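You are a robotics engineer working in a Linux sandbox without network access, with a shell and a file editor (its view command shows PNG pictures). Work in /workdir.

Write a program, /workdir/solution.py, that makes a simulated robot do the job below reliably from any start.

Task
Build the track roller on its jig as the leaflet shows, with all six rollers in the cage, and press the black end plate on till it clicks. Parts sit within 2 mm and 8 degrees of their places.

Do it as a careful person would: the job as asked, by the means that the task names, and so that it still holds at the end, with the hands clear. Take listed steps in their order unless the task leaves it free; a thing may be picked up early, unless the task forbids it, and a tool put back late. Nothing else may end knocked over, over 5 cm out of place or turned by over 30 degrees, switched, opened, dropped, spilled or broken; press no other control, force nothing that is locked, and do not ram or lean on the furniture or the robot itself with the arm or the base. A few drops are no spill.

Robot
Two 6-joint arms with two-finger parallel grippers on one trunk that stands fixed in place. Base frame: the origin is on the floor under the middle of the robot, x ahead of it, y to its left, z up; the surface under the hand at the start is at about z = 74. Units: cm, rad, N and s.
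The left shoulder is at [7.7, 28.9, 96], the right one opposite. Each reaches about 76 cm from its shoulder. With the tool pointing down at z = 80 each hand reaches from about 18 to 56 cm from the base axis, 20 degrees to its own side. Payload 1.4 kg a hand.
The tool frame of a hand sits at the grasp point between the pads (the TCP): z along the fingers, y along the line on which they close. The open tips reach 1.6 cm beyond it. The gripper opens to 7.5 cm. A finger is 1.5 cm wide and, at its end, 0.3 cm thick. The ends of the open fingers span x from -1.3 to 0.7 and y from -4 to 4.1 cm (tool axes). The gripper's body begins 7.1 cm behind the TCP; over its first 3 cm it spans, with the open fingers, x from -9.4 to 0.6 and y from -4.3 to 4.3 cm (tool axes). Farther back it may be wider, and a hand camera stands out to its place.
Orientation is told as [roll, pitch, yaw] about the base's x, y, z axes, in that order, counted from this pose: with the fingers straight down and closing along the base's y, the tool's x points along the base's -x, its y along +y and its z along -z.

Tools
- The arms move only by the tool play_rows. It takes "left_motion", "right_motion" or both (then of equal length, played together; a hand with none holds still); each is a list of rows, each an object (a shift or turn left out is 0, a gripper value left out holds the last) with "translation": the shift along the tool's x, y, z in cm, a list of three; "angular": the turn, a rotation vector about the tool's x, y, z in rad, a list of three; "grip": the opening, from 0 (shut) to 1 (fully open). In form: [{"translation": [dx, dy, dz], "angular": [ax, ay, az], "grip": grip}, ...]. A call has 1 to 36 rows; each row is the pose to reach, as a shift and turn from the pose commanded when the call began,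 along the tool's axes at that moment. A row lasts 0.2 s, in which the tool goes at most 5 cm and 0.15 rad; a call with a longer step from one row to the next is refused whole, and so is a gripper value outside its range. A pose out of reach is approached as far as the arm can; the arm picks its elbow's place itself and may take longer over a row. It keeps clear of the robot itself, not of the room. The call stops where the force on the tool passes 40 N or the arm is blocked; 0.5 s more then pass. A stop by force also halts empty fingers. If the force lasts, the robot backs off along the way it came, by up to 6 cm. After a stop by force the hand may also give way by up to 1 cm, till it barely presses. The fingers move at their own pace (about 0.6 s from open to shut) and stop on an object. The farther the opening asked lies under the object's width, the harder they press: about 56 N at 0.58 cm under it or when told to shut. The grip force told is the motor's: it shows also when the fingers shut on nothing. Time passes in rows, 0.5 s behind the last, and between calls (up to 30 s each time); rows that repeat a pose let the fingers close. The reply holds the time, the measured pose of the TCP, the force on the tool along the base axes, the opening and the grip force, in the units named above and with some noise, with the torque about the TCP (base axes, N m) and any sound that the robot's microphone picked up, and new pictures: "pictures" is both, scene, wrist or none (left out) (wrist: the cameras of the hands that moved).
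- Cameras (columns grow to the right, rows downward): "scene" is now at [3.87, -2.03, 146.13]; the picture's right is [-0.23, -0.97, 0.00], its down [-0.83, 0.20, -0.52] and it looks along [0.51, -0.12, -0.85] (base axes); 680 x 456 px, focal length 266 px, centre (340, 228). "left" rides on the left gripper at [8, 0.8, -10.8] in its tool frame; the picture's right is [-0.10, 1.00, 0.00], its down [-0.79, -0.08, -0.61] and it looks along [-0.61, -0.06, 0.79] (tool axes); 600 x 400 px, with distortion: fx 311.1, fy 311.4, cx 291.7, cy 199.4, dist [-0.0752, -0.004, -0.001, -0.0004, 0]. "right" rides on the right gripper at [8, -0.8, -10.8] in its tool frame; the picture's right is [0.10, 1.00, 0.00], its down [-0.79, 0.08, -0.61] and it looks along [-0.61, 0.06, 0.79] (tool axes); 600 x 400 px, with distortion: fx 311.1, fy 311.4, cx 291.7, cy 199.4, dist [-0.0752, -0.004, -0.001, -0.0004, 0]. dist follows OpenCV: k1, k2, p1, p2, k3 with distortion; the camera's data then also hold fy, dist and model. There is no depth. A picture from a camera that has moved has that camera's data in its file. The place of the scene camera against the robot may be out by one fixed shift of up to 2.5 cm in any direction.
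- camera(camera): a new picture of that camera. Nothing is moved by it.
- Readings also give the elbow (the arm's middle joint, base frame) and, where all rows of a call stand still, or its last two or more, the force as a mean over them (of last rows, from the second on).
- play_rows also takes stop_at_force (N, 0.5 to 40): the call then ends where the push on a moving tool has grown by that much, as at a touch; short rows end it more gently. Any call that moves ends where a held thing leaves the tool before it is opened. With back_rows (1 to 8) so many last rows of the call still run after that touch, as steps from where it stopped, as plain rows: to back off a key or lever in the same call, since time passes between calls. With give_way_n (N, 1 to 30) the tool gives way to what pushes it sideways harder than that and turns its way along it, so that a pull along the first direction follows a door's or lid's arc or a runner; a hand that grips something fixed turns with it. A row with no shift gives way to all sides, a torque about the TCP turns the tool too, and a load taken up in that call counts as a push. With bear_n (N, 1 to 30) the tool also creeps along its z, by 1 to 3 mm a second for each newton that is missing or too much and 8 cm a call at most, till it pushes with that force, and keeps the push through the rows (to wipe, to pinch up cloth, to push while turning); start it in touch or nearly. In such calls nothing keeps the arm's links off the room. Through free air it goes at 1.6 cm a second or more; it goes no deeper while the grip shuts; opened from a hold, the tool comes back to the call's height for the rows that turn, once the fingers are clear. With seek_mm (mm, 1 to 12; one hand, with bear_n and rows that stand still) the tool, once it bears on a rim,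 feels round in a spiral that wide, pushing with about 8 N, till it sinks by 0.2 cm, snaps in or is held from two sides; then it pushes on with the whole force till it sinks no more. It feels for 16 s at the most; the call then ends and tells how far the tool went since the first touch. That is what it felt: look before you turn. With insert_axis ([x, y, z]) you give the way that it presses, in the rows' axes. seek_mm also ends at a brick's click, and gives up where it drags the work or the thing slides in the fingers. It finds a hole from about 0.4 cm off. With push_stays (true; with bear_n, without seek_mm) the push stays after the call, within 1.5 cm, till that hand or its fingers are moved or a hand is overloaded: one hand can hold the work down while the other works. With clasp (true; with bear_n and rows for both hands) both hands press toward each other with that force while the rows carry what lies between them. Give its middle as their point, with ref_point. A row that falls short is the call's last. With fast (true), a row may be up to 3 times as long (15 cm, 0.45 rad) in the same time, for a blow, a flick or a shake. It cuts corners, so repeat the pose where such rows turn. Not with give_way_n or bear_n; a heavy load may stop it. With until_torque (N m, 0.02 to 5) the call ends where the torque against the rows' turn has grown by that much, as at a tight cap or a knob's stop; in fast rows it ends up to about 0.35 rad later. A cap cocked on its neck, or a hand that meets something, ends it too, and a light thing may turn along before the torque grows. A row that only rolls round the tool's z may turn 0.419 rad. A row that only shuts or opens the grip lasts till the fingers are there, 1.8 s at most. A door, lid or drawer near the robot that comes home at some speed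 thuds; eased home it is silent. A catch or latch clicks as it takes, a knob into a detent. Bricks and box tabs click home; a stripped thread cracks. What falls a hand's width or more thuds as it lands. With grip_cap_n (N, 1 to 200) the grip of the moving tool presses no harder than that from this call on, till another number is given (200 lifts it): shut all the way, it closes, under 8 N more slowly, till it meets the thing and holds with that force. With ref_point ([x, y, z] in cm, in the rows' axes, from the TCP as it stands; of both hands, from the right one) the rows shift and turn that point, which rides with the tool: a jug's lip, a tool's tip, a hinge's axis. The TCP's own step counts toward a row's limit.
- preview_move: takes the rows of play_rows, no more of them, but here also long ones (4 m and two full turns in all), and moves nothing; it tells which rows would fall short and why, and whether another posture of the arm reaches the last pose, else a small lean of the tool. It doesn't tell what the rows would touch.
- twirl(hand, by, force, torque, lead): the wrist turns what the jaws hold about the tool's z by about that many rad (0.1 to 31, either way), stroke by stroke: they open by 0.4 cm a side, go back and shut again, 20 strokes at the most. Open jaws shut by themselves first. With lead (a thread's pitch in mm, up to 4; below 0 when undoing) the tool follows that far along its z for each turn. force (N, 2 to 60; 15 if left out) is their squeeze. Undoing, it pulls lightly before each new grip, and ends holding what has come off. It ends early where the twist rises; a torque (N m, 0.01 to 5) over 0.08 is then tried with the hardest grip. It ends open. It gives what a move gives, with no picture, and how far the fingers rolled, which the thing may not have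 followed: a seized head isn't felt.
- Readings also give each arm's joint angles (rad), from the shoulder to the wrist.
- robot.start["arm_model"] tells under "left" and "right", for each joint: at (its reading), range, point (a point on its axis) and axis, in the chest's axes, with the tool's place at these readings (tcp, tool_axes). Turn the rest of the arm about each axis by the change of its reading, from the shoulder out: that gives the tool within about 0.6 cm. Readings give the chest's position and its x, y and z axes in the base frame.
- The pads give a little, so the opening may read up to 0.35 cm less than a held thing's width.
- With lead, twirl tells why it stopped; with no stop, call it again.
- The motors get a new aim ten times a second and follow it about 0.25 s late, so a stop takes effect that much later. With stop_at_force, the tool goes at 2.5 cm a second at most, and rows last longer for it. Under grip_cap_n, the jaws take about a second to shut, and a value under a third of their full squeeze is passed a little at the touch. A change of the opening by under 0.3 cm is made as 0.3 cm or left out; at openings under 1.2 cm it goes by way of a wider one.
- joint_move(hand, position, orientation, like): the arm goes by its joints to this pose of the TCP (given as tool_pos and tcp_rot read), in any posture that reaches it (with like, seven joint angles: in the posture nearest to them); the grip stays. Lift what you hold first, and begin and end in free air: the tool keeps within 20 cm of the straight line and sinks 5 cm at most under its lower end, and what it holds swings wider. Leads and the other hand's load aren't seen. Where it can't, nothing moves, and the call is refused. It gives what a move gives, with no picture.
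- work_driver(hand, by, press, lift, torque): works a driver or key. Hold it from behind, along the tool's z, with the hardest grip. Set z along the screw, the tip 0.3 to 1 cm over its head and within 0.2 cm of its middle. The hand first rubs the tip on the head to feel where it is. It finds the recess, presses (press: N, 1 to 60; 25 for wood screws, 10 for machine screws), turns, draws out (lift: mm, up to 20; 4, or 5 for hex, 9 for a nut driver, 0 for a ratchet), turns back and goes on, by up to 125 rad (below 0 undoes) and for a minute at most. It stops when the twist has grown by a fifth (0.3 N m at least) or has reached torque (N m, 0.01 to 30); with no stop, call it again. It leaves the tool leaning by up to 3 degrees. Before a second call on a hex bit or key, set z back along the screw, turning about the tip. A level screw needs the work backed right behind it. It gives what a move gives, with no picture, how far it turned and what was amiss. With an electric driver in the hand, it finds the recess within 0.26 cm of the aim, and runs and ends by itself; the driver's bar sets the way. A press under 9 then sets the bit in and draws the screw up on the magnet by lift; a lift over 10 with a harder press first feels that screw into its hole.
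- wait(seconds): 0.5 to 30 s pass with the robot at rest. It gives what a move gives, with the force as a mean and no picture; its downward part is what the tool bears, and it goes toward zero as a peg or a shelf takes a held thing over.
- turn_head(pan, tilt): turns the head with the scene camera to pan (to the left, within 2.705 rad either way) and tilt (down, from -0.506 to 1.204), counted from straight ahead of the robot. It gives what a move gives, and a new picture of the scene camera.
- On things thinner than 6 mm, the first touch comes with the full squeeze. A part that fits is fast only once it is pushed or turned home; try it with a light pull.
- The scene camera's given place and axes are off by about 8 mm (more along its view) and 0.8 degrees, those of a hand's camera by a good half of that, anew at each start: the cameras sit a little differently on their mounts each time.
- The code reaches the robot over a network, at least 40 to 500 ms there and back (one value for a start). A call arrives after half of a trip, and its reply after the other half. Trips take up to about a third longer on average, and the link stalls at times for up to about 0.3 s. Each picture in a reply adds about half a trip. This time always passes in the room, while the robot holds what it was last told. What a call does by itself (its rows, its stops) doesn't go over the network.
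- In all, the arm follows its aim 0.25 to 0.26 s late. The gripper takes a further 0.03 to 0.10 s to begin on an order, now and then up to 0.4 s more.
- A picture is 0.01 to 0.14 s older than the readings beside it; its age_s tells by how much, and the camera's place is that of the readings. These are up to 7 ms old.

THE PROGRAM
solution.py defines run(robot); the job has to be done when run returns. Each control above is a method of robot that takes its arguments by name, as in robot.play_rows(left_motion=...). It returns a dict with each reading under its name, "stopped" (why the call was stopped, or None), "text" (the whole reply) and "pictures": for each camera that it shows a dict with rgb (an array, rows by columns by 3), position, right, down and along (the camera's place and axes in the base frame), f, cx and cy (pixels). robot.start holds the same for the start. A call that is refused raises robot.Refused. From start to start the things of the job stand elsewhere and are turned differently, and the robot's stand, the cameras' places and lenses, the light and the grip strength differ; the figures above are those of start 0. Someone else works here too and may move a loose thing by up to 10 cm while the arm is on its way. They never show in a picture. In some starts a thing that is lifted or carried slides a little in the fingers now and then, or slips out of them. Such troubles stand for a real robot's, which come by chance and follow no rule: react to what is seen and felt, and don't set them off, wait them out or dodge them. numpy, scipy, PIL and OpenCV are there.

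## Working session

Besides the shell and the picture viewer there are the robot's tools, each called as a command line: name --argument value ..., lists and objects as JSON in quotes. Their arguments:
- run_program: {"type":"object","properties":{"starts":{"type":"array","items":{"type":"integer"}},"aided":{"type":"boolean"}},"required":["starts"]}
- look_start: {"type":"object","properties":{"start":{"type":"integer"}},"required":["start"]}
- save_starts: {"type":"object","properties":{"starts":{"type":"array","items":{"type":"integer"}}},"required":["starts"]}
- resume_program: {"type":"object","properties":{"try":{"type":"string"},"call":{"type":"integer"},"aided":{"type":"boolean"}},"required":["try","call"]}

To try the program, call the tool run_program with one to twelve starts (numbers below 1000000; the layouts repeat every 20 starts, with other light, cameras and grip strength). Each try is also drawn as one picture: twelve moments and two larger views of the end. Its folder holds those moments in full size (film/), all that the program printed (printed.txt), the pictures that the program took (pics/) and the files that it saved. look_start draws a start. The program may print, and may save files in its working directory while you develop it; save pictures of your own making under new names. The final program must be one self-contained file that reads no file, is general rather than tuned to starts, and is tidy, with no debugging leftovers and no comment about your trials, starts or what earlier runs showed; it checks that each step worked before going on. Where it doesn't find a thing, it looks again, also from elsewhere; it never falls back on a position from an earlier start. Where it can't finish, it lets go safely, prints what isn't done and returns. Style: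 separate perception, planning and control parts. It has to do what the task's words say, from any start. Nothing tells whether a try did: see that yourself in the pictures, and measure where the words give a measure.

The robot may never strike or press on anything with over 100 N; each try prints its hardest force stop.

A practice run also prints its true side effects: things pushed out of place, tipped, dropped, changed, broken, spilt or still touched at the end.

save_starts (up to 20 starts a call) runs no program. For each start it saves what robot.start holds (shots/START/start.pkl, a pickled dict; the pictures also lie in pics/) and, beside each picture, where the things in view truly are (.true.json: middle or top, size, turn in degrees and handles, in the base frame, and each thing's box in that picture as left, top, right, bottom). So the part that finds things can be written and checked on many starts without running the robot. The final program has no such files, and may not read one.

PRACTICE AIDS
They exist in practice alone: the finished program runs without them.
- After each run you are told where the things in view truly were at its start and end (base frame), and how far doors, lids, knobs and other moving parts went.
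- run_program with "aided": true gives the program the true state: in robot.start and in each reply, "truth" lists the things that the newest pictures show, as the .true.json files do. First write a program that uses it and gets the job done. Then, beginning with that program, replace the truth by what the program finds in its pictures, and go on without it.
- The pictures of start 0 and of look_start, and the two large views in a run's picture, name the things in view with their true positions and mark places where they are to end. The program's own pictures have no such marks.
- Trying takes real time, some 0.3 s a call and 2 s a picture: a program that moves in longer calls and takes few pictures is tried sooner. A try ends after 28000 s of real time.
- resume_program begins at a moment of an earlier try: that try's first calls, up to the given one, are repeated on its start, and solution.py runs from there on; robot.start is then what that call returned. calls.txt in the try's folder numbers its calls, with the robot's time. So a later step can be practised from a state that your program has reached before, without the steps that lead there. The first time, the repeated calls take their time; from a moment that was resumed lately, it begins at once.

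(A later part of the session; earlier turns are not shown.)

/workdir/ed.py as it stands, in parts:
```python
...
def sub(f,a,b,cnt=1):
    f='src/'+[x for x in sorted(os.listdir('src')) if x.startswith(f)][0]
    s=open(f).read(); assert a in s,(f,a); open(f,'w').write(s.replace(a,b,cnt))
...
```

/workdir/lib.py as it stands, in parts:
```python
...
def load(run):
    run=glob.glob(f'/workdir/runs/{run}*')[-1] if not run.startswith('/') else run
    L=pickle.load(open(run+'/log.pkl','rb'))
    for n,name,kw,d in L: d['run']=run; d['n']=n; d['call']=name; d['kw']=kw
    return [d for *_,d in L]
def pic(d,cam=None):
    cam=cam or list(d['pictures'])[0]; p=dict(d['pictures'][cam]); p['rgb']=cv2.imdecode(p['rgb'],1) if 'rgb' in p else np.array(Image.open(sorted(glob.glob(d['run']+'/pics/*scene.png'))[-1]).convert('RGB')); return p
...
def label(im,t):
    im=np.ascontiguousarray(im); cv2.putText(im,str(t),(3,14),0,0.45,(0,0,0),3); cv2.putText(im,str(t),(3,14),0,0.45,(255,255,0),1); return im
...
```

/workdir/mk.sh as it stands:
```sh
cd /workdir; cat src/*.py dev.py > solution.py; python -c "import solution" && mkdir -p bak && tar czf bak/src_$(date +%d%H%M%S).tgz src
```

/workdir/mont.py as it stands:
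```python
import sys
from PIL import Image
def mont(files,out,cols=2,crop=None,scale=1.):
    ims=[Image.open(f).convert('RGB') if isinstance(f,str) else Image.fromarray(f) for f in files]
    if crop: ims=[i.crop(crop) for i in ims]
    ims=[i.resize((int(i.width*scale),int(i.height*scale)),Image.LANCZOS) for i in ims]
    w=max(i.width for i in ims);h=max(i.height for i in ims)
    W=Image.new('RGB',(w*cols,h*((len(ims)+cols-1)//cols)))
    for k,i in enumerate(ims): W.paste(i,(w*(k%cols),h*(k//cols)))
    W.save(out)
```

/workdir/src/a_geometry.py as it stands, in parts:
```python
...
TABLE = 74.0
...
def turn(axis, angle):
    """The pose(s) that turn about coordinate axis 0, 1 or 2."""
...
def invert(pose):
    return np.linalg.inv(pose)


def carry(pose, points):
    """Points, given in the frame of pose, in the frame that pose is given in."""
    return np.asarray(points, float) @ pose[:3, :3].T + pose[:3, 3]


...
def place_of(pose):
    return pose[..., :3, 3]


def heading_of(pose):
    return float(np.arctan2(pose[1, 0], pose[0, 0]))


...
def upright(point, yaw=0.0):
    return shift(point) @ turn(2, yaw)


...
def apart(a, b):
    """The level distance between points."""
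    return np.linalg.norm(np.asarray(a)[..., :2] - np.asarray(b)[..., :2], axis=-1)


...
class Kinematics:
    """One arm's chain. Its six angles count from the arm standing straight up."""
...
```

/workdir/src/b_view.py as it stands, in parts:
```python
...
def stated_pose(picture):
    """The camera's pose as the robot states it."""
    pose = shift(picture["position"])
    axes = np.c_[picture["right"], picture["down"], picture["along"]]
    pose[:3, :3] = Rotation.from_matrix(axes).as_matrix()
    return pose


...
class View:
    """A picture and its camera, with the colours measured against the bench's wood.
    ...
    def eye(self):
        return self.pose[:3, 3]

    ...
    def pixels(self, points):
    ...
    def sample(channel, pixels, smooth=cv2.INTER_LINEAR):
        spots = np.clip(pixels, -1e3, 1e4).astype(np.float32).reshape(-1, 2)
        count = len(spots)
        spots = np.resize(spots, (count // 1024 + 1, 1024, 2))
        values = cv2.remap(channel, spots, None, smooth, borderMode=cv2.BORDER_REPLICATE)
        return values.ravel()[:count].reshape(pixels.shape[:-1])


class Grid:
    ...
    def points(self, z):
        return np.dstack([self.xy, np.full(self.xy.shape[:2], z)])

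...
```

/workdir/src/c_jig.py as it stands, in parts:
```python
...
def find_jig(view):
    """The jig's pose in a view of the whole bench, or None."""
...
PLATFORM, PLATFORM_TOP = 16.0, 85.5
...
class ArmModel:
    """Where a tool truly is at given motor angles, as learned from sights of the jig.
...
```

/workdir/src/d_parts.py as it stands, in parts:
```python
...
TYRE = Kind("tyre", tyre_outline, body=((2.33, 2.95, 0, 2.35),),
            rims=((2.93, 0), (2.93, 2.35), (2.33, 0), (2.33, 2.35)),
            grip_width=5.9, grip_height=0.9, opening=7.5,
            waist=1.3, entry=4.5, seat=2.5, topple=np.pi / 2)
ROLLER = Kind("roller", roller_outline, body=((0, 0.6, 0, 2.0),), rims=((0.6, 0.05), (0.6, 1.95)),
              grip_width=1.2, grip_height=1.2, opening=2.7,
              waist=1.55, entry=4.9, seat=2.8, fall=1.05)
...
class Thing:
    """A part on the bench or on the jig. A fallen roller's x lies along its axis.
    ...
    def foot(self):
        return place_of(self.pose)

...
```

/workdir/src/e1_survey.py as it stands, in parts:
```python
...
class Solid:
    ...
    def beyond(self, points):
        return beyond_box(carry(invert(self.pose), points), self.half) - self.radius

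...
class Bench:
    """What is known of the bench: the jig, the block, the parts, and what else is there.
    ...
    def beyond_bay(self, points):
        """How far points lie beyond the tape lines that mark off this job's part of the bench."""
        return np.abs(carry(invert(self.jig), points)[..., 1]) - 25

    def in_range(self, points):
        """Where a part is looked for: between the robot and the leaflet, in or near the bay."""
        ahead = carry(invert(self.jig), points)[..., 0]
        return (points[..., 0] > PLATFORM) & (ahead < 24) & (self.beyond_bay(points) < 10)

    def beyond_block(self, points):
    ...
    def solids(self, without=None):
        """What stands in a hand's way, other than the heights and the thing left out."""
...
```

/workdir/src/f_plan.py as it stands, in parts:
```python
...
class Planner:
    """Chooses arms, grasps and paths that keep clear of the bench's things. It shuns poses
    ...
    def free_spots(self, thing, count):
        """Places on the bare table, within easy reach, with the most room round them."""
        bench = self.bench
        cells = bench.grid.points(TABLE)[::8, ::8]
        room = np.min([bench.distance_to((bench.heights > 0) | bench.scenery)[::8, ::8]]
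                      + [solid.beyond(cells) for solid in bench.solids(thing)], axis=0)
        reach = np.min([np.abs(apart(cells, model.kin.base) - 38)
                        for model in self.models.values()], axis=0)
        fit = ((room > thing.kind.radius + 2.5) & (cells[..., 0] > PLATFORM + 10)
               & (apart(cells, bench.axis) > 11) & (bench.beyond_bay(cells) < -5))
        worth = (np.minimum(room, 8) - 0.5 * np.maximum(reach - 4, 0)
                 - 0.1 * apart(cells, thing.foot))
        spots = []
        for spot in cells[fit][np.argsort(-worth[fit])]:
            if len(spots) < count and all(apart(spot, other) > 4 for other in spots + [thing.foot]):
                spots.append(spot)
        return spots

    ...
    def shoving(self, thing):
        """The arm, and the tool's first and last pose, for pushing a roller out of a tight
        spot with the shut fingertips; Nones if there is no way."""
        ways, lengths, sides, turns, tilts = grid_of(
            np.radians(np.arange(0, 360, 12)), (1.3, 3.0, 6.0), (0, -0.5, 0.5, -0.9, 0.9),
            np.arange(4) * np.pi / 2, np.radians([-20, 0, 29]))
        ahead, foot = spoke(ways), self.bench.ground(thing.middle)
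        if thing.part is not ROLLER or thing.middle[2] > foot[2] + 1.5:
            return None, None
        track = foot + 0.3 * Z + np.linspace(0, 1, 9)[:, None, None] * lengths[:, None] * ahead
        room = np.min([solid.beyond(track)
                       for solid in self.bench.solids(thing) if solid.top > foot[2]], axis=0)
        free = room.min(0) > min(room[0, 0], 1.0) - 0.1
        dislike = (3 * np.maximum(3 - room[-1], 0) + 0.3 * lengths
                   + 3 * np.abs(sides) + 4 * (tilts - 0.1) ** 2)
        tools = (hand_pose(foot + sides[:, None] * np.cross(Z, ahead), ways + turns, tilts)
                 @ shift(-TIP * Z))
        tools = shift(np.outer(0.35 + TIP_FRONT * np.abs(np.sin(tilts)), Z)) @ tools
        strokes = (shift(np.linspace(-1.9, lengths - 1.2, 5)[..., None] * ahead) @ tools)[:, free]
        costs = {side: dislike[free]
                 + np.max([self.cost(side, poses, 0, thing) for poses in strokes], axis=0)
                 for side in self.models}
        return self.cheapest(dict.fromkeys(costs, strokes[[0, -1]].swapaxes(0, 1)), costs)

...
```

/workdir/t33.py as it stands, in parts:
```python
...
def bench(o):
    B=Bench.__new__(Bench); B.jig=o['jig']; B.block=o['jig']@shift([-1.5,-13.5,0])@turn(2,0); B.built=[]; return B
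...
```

```bash
cd /workdir; cat t71.py; cat lib.py; cat dev.py; ls; ls shots | head -30; ls runs 2>/dev/null | tail -5; ls tries 2>/dev/null | tail -5
```

```text
from lib import *
run=sys.argv[1]
L=load(run); head=[d for d in L if d['call']=='turn_head'][0]; p=pic(head); v=View(p,stated_pose(p)); seen=find_jig(v)
seen = seen @ turn(2, np.pi * (seen[0, 0] < 0)); jig = upright(np.r_[place_of(seen)[:2], TABLE], heading_of(seen)); v.pose=jig@invert(seen)@v.pose
B=Bench(v,jig); print(B.axis)
top=np.dstack([v.sample(p['rgb'][...,c].astype(np.float32),v.pixels(B.grid.points(TABLE))) for c in range(3)]).astype(np.uint8)
m=top.copy(); m[B.heights>0,0]=255; m[B.scenery,2]=255
f=lambda a: cv2.resize(np.ascontiguousarray(a[::-1,::-1]),(600,600))
ims=[f(top),f(m)]+[label(cv2.resize(pic([d for d in L if d['n']<=int(n) and d['pictures']][-1])['rgb'],(600,400)),n) for n in sys.argv[2:]]
ims=[np.pad(i,((0,600-i.shape[0]),(0,0),(0,0))) for i in ims]
mont(ims,'a.png',2)
import glob,pickle,json,sys,time
from PIL import Image
from mont import mont
for f in sorted(glob.glob('/workdir/src/*.py')): exec(compile(open(f).read(),f,'exec'))
np.set_printoptions(precision=3,suppress=True,linewidth=170)
def load(run):
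    run=glob.glob(f'/workdir/runs/{run}*')[-1] if not run.startswith('/') else run
    L=pickle.load(open(run+'/log.pkl','rb'))
    for n,name,kw,d in L: d['run']=run; d['n']=n; d['call']=name; d['kw']=kw
    return [d for *_,d in L]
def pic(d,cam=None):
    cam=cam or list(d['pictures'])[0]; p=dict(d['pictures'][cam]); p['rgb']=cv2.imdecode(p['rgb'],1) if 'rgb' in p else np.array(Image.open(sorted(glob.glob(d['run']+'/pics/*scene.png'))[-1]).convert('RGB')); return p
def grey(a,lo,hi): return np.repeat((255*ramp(a,lo,hi)).astype(np.uint8)[...,None],3,2)
def draw(rgb,uvs,box=None,sc=3,cols=((255,0,0),(0,255,0),(255,0,255),(0,255,255),(255,255,0)),gain=1,rad=16):
    x0,y0,x1,y1=[int(v) for v in (box if box is not None else (0,0,rgb.shape[1],rgb.shape[0]))]
    M=np.array([[sc,0,-sc*x0],[0,sc,-sc*y0]],float)
    im=cv2.warpAffine((255*(rgb/255.)**(1/gain)).astype(np.uint8),M,(int((x1-x0)*sc),int((y1-y0)*sc)),flags=cv2.INTER_CUBIC)
    for k,uv in enumerate(uvs):
        for u in np.reshape(uv,(-1,2)):
            if np.all(np.abs(u)<5000): cv2.circle(im,(int(round((u[0]-x0)*sc*16)),int(round((u[1]-y0)*sc*16))),rad,cols[k%len(cols)],-1,cv2.LINE_AA,4)
    return im
def label(im,t):
    im=np.ascontiguousarray(im); cv2.putText(im,str(t),(3,14),0,0.45,(0,0,0),3); cv2.putText(im,str(t),(3,14),0,0.45,(255,255,0),1); return im
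RUNS=sorted(glob.glob('/workdir/runs/01[12]_*'))
def readq(K,d,side):
    T=shift(d[side+'_tool_pos']); T[:3,:3]=Rotation.from_euler('xyz',d[side+'_tcp_rot']).as_matrix(); return K.angles(T@FINGERS_DOWN)
def truth(d):
    t=d['truth']; return t['things'] if isinstance(t,dict) else t
def hovers():
    CAL=pickle.load(open('/workdir/cal.pkl','rb'))
    for run in RUNS:
        L=load(run); b=[t for d in L if 'truth' in d for t in truth(d) if t['name']=='roller block'][0]
        J=upright(np.r_[b['centre'][:2],74],np.radians(b['yaw']+90))@shift([1.5,13.5,0])
        if run.endswith('103'): J=upright([33.8,-1.5,74])
        to=CAL[run]['jig']@invert(J)
        for d in L:
            if isinstance(d['tag'],tuple) and d['pictures']:
                side=list(d['pictures'])[0]; K=Kinematics(L[0],side); A=ArmModel(K,CAL[run][side][0]); A.errors=CAL[run][side][1]; q=readq(K,d,side); p=pic(d)
                ts=[t for t in truth(d) if t['name']==d['tag'][1] and apart(t['centre'],d['tag'][2])<0.5]
                if not ts: continue
                t=ts[0]; foot=carry(to,np.r_[t['centre'][:2],74.8 if t['foot_top_z'][0]>74.5 else 74])
                yield dict(run=run[-3:],side=side,p=p,view=View(p,A.camera(q)),tool=A.tool(q),name=t['name']+(' lying' if t['tilt']>45 else ''),foot=foot,yaw=np.radians(t['yaw'])+heading_of(to),jig=CAL[run]['jig'],n=d['n'])
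def dbg(*a,**k): pass
KINDS={k.name:k for k in PARTS+(FALLEN_ROLLER,)}
def state(name='st305.pkl',run='030*305'):
    s=pickle.load(open('/workdir/'+name,'rb')); B=Bench.__new__(Bench); B.__dict__.update(s['b']); B.grid=Grid((44,0),48,0.2); B.lost=None; B.refuted=[]
    B.loose=[Thing(KINDS[k],*r) for k,*r in s['loose']]; B.built=[Thing(KINDS[k],p,sure=True) for k,p in s['built']]
    st=pickle.load(open('/workdir/shots/0/start.pkl','rb')); M={}
    for side,(mt,e,o) in s['models'].items():
        M[side]=ArmModel(Kinematics(st,side),mt); M[side].errors=e; M[side].origin=o
    return B,Planner(B,M)

import pickle, time, traceback
np.set_printoptions(precision=2,suppress=True,linewidth=170)
class Log:
    def __init__(s,robot):
        s.r=robot; s.start=robot.start; s.Refused=robot.Refused; s.n=0; s.log=[(0,'start',{},s.strip(robot.start))]; s.lines=[]
    def strip(s,d):
        d=dict(d); d['pictures']={c:{k:(cv2.imencode('.png',v,[cv2.IMWRITE_PNG_COMPRESSION,1])[1] if k=='rgb' else v) for k,v in p.items()} for c,p in (d.get('pictures') or {}).items()}; d['tag']=None; return d
    def __getattr__(s,n):
        def f(*a,**kw):
            s.n+=1; d=getattr(s.r,n)(*a,**kw); s.log.append((s.n,n,kw,s.strip(d)))
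            if d.get('stopped'): dbg('STOPPED',d['stopped'])
            return d
        return f
def fmt(a):
    if isinstance(a,(float,np.floating)): return '%.2f'%a
    if isinstance(a,(list,tuple)): return '['+' '.join(fmt(x) for x in a)+']'
    if isinstance(a,np.ndarray): return '['+' '.join('%.1f'%x for x in a.ravel())+']'
    return str(a)
def dbg(*a,**kw):
    d=LOG.log[-1][3]
    if 'fits' in kw: d.setdefault('fits',[]).extend(kw.pop('fits'))
    d.update(kw)
    if a: LOG.lines.append('%d '%LOG.n+' '.join(fmt(x) for x in a))
job_run=run
def run(robot):
    global LOG
    LOG=Log(robot)
    try: job_run(LOG)
    except Exception: dbg(traceback.format_exc()); print(traceback.format_exc()[-600:])
    finally:
        pickle.dump(LOG.log,open('log.pkl','wb')); open('dbg.txt','w').write('\n'.join(LOG.lines)+'\n')
H.pkl
S.pkl
S17.pkl
a.png
al.pkl
b.png
bak
base.py
c.png
cal.pkl
chk.py
dev.py
dev_data.py
dev_drop.py
dev_ghost.py
dev_roll.py
dev_topple.py
dev_turn.py
e1.py
e2.py
e3.py
e4.py
e5.py
ed.py
ev.py
final.sh
insp.pkl
iv.pkl
lay.py
ld.pkl
lib.py
mk.sh
mont.py
old
pics
replay.py
rl.pkl
runs
shots
show.py
six.py
solution.py
src
st305.pkl
start0
strip.py
t1.py
t10.py
t11.py
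t12.py
t13.py
t14.py
t15.py
t16.py
t17.py
t18.py
t19.py
t2.py
t20.py
t21.py
t22.py
t23.py
t24.py
t25.py
t26.py
t27.py
t28.py
t29.py
t3.py
t30.py
t31.py
t32.py
t33.py
t34.py
t35.py
t36.py
t37.py
t38.py
t39.py
t4.py
t40.py
t41.py
t42.py
t43.py
t44.py
t45.py
t46.py
t47.py
t48.py
t49.py
t5.py
t50.py
t51.py
t52.py
t53.py
t54.py
t55.py
t56.py
t57.py
t58.py
t59.py
t6.py
t60.py
t61.py
t62.py
t63.py
t64.py
t65.py
t66.py
t67.py
t68.py
t69.py
t69.txt
t7.py
t70.py
t71.py
t8.py
t9.py
tol.py
vis.py
wrapfmt.py
x1.py
x2.py
x3.py
0
1
10
11
12
13
14
15
16
17
18
19
2
3
4
5
6
7
8
9
041_start1415
041_start1418
041_start1423
041_start1427
041_start1434
```

```bash
cd /workdir; cat > t72.py <<'E'
from lib import *
import os
best={}
for run in sorted(glob.glob('/workdir/runs/0[34]*_start*')):
    n=int(run.split('start')[1])%20
    if os.path.exists(run+'/log.pkl'): best[n]=run
ims=[]
for n in sorted(best):
    if len(sys.argv)>1 and str(n) not in sys.argv[1:]: continue
    L=load(best[n]); head=[d for d in L if d['call']=='turn_head'][0]; p=pic(head); v=View(p,stated_pose(p)); seen=find_jig(v)
    seen = seen @ turn(2, np.pi * (seen[0, 0] < 0)); jig = upright(np.r_[place_of(seen)[:2], TABLE], heading_of(seen)); v.pose=jig@invert(seen)@v.pose
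    B=Bench(v,jig)
    M={side:ArmModel(Kinematics(L[0],side),np.eye(4)) for side in ('left','right')}
    P=Planner(B,M)
    top=np.dstack([v.sample(p['rgb'][...,c].astype(np.float32),v.pixels(B.grid.points(TABLE))) for c in range(3)]).astype(np.uint8)
    loc=carry(invert(jig),B.grid.points(TABLE))
    top[np.abs(loc[...,0]+21.5)<0.15]=(255,0,0); top[np.abs(B.grid.xy[...,0]-26)<0.11]=(0,0,255)
    cnt=[]
    for kind,col in ((ROLLER,(0,255,0)),(TYRE,(255,0,255))):
        spots=P.free_spots(Thing(kind,upright(B.axis)),16); cnt.append(len(spots))
        for s in spots:
            top[np.abs(apart(B.grid.xy,s)-(0.6 if kind is ROLLER else 1.3))<0.2]=col
    print(n,os.path.basename(best[n]),B.axis,np.degrees(heading_of(jig)).round(1),cnt)
    ims.append(label(cv2.resize(np.ascontiguousarray(top[::-1,::-1][90:410,40:440]),(400,320),interpolation=cv2.INTER_AREA),n))
mont(ims,'a.png',5 if len(ims)>9 else 3)
E
python t72.py
```

```text
0 039_start1400 [46.36  -4.873 74.   ] 0.0 [16, 10]
1 039_start1401 [45.698 -0.134 74.   ] -0.2 [16, 3]
2 038_start1302 [35.201 -0.712 74.   ] -0.0 [16, 3]
3 041_start1423 [35.254 -0.503 74.   ] -1.0 [16, 7]
4 035_start424 [34.624 -6.73  74.   ] 0.5 [16, 7]
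5 040_start1405 [44.793  3.556 74.   ] 0.3 [16, 10]
6 039_start1406 [ 32.366 -10.79   74.   ] 0.6 [14, 1]
7 041_start1427 [38.565  3.115 74.   ] 0.4 [16, 11]
8 038_start1308 [39.498 -6.366 74.   ] 0.2 [16, 11]
9 040_start1409 [39.353  0.571 74.   ] 0.2 [16, 12]
10 039_start1410 [44.068  8.546 74.   ] 0.3 [16, 8]
11 038_start1311 [45.117 10.76  74.   ] 0.1 [16, 9]
12 041_start1412 [32.059  7.02  74.   ] 0.2 [16, 5]
13 038_start1313 [32.499  8.861 74.   ] -0.6 [14, 5]
14 041_start1434 [49.763  0.919 74.   ] -0.9 [16, 16]
15 041_start1415 [44.295  9.789 74.   ] 0.4 [16, 15]
16 033_start416 [40.637 -1.269 74.   ] -0.3 [16, 8]
17 040_start1417 [42.898  4.256 74.   ] 45.6 [16, 10]
18 041_start1418 [38.97  -6.654 74.   ] -0.1 [16, 8]
19 038_start1319 [32.487  0.01  74.   ] 0.5 [16, 6]
```

View /workdir/a.png

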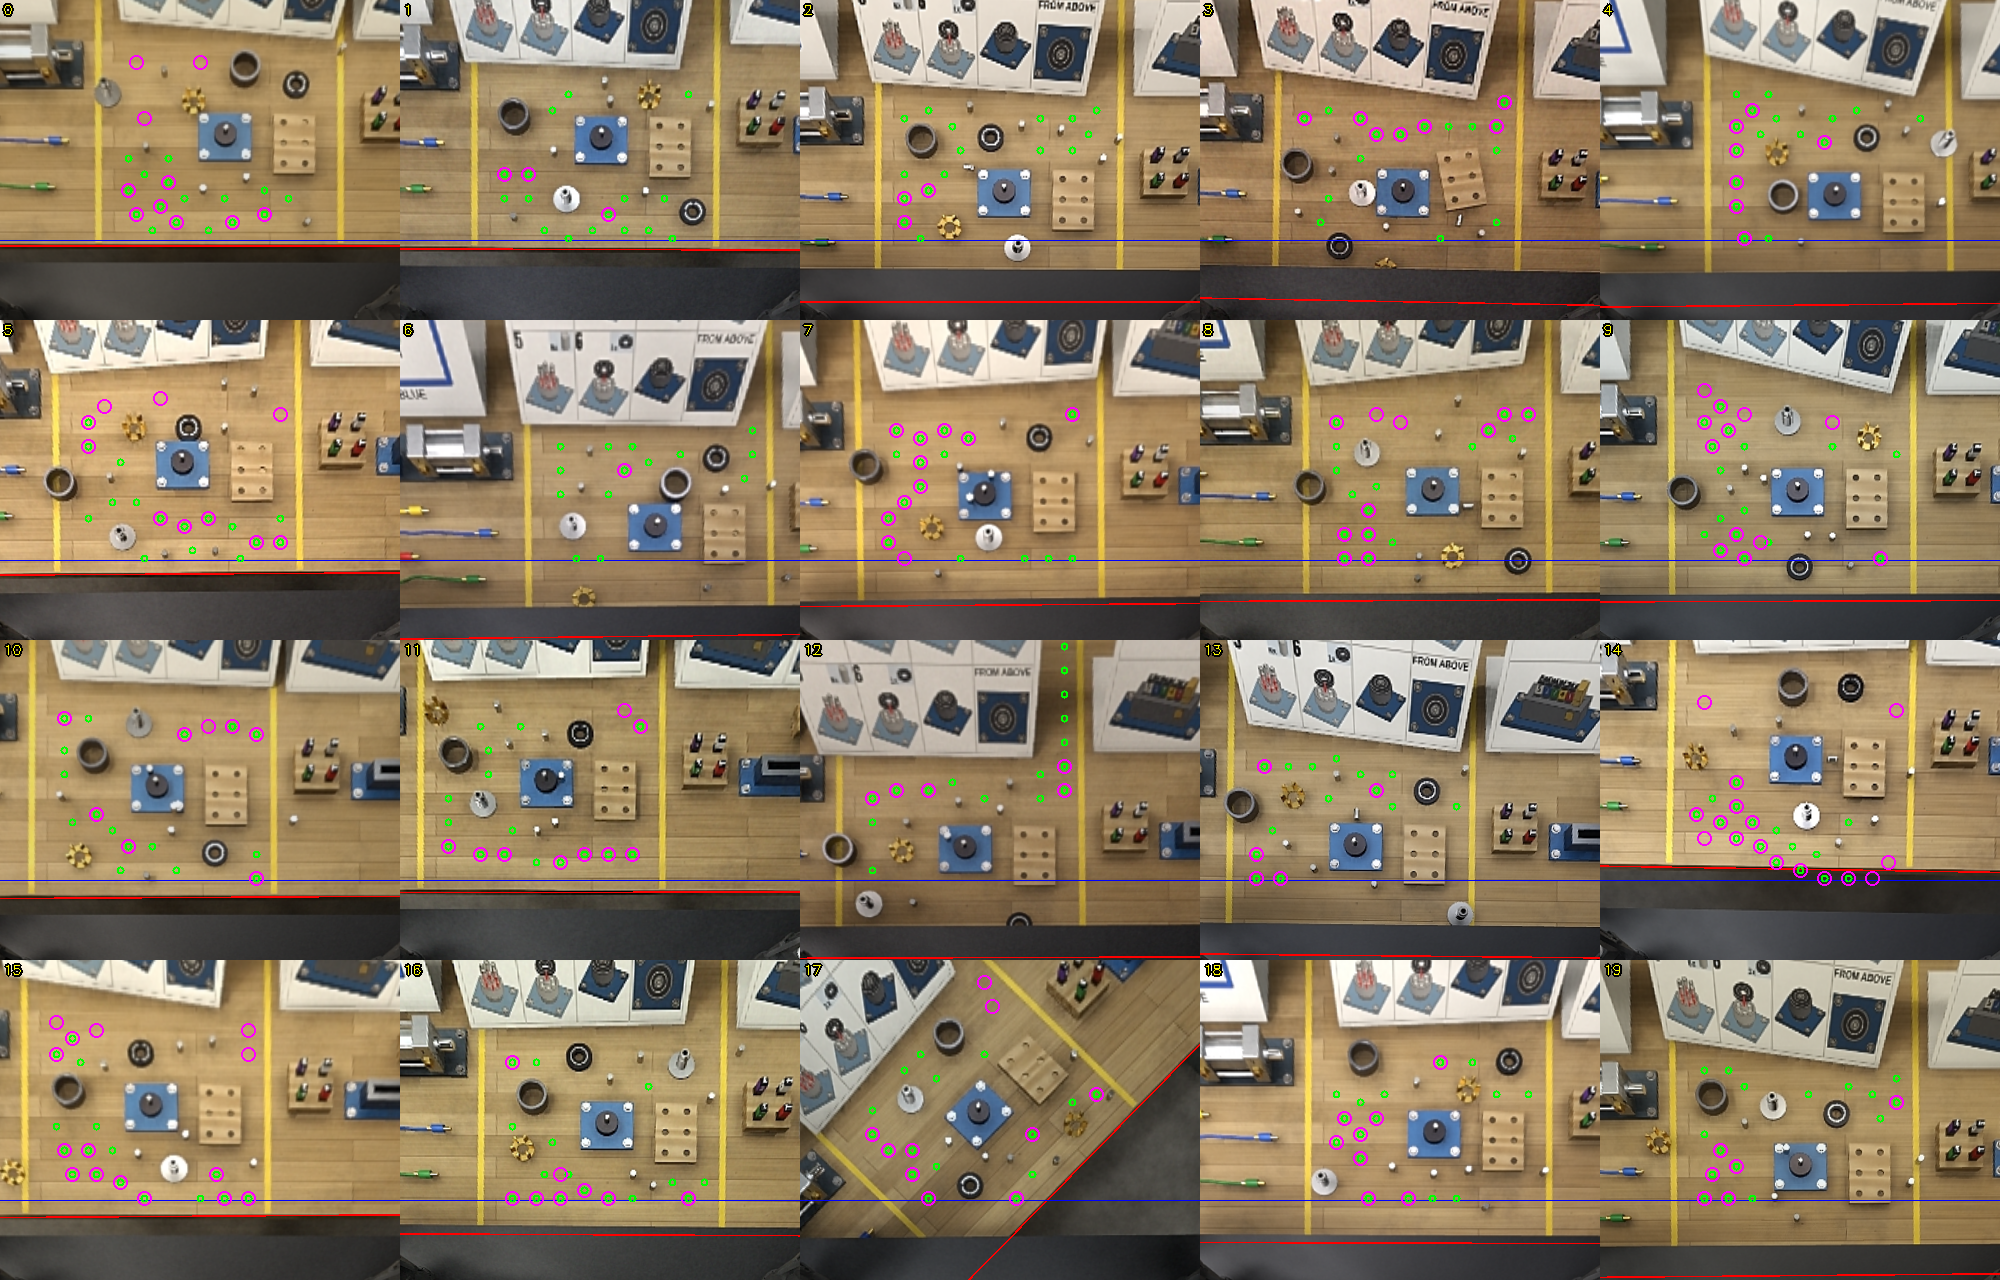

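```bash
cd /workdir; cat ed.py; python - <<'E'
from ed import *
sub('e1','''    def in_range(self, points):
        """Where a part is looked for: between the robot and the leaflet, in or near the bay."""
        ahead = carry(invert(self.jig), points)[..., 0]
        return (points[..., 0] > PLATFORM) & (ahead < 24) & (self.beyond_bay(points) < 10)
''','''    def from_edge(self, points):
        """How far points lie in from the bench's front edge."""
        return carry(invert(self.jig), points)[..., 0] + 21.5

    def in_range(self, points):
        """Where a part is looked for: between the robot and the leaflet, in or near the bay."""
        depth = self.from_edge(points)
        return ((points[..., 0] > PLATFORM) & (depth > -1) & (depth < 45.5)
                & (self.beyond_bay(points) < 10))
''')
sub('f_','''        fit = ((room > thing.kind.radius + 2.5) & (cells[..., 0] > PLATFORM + 10)
               & (apart(cells, bench.axis) > 11) & (bench.beyond_bay(cells) < -5))
''','''        room = np.minimum(room, bench.from_edge(cells) - 2)
        fit = ((room > thing.kind.radius + 2.5) & (cells[..., 0] > PLATFORM + 10)
               & (apart(cells, bench.axis) > 11) & (bench.beyond_bay(cells) < -5)
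               & bench.in_range(cells))
''')
sub('f_','''        room = np.min([solid.beyond(track)
                       for solid in self.bench.solids(thing) if solid.top > foot[2]], axis=0)
''','''        room = np.min([self.bench.from_edge(track) - 4]
                      + [solid.beyond(track)
                         for solid in self.bench.solids(thing) if solid.top > foot[2]], axis=0)
''')
E
python t72.py 0 1 5 6 12 14 17 10 15
```

```text
import os; os.chdir('/workdir')
def sub(f,a,b,cnt=1):
    f='src/'+[x for x in sorted(os.listdir('src')) if x.startswith(f)][0]
    s=open(f).read(); assert a in s,(f,a); open(f,'w').write(s.replace(a,b,cnt))
def between(f,a,b,new):
    f='src/'+[x for x in sorted(os.listdir('src')) if x.startswith(f)][0]
    s=open(f).read(); i=s.index(a); j=s.index(b,i) if b else len(s); open(f,'w').write(s[:i]+new+s[j:])
0 039_start1400 [46.36  -4.873 74.   ] 0.0 [16, 7]
1 039_start1401 [45.698 -0.134 74.   ] -0.2 [16, 3]
5 040_start1405 [44.793  3.556 74.   ] 0.3 [16, 10]
6 039_start1406 [ 32.366 -10.79   74.   ] 0.6 [14, 1]
10 039_start1410 [44.068  8.546 74.   ] 0.3 [16, 7]
12 041_start1412 [32.059  7.02  74.   ] 0.2 [12, 5]
14 041_start1434 [49.763  0.919 74.   ] -0.9 [16, 8]
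15 041_start1415 [44.295  9.789 74.   ] 0.4 [16, 11]
17 040_start1417 [42.898  4.256 74.   ] 45.6 [16, 9]
```

View /workdir/a.png

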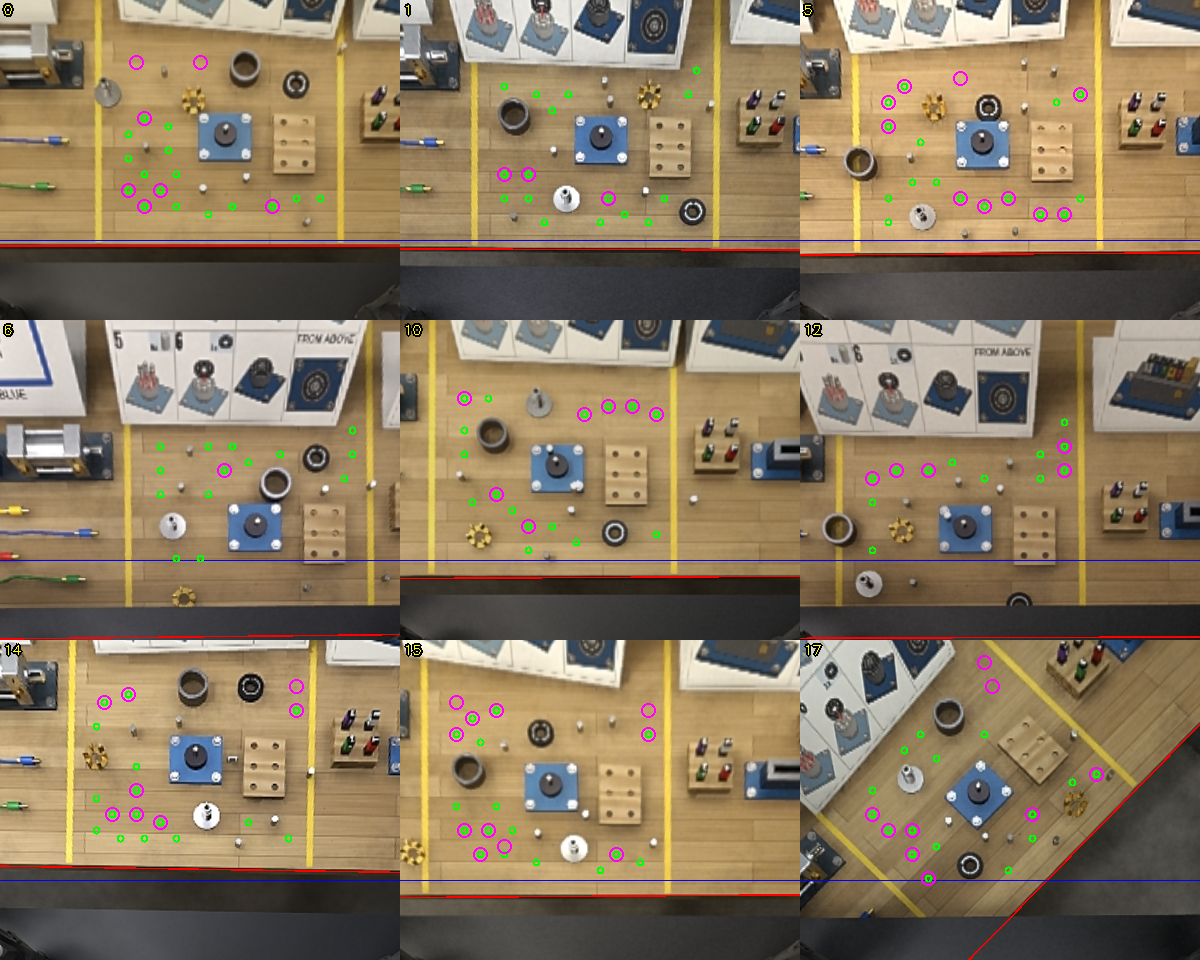

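```bash
cd /workdir; sh mk.sh; tail -3 solution.py; cat chk.py; cat ev.py
```

```text
    except Exception: dbg(traceback.format_exc()); print(traceback.format_exc()[-600:])
    finally:
        pickle.dump(LOG.log,open('log.pkl','wb')); open('dbg.txt','w').write('\n'.join(LOG.lines)+'\n')
from lib import *
import glob,os
for run in sorted(glob.glob('runs/%s*'%sys.argv[1])):
    name=os.path.basename(run); L=load(name); lines=open(run+'/dbg.txt').read().split('\n')
    takes=[int(l.split()[0]) for l in lines if 'TAKE end plate' in l]
    P=[d for d in L if d['pictures'] and d.get('truth')]
    best=0; rad=[]
    for d in P:
        if takes and d['n']<takes[0]-25: continue
        T=truth(d); r=[t for t in T if t['name']=='flanged inner race']
        if not r: continue
        c=np.array(r[0]['centre']); R=[t for t in T if t['name']=='bearing roller' and apart(t['centre'],c)<2.0 and abs(t['centre'][2]-77.8)<0.12 and min(t['tilt'],180-t['tilt'])<6]
        if len(R)>=best: best=len(R); rad=[round(float(apart(t['centre'],c)),2) for t in R]
    last={}
    for d in P:
        for t in truth(d):
            if t['name'] in('flanged inner race','brass cage','steel tyre','black end plate'): last[t['name'][-4:]]=(round(t['centre'][2],2),t['tilt'])
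    print(name,'rollers',best,min(rad,default=0),max(rad,default=0),last,'mishaps',sum('MISHAP' in l for l in lines))
# usage: ev.py runprefix : condensed events
import sys,glob,re
for r in sorted(glob.glob(f'/workdir/runs/{sys.argv[1]}*')):
    print('==',r.split('/')[-1],open(r+'/printed.txt').read().strip()[-200:])
    for l in open(r+'/dbg.txt'):
        if re.search(sys.argv[2] if len(sys.argv)>2 else 'MISHAP|STOP|felt|Trace|Error|down',l): print('  ',l.rstrip()[:int(sys.argv[3]) if len(sys.argv)>3 else 150])
```

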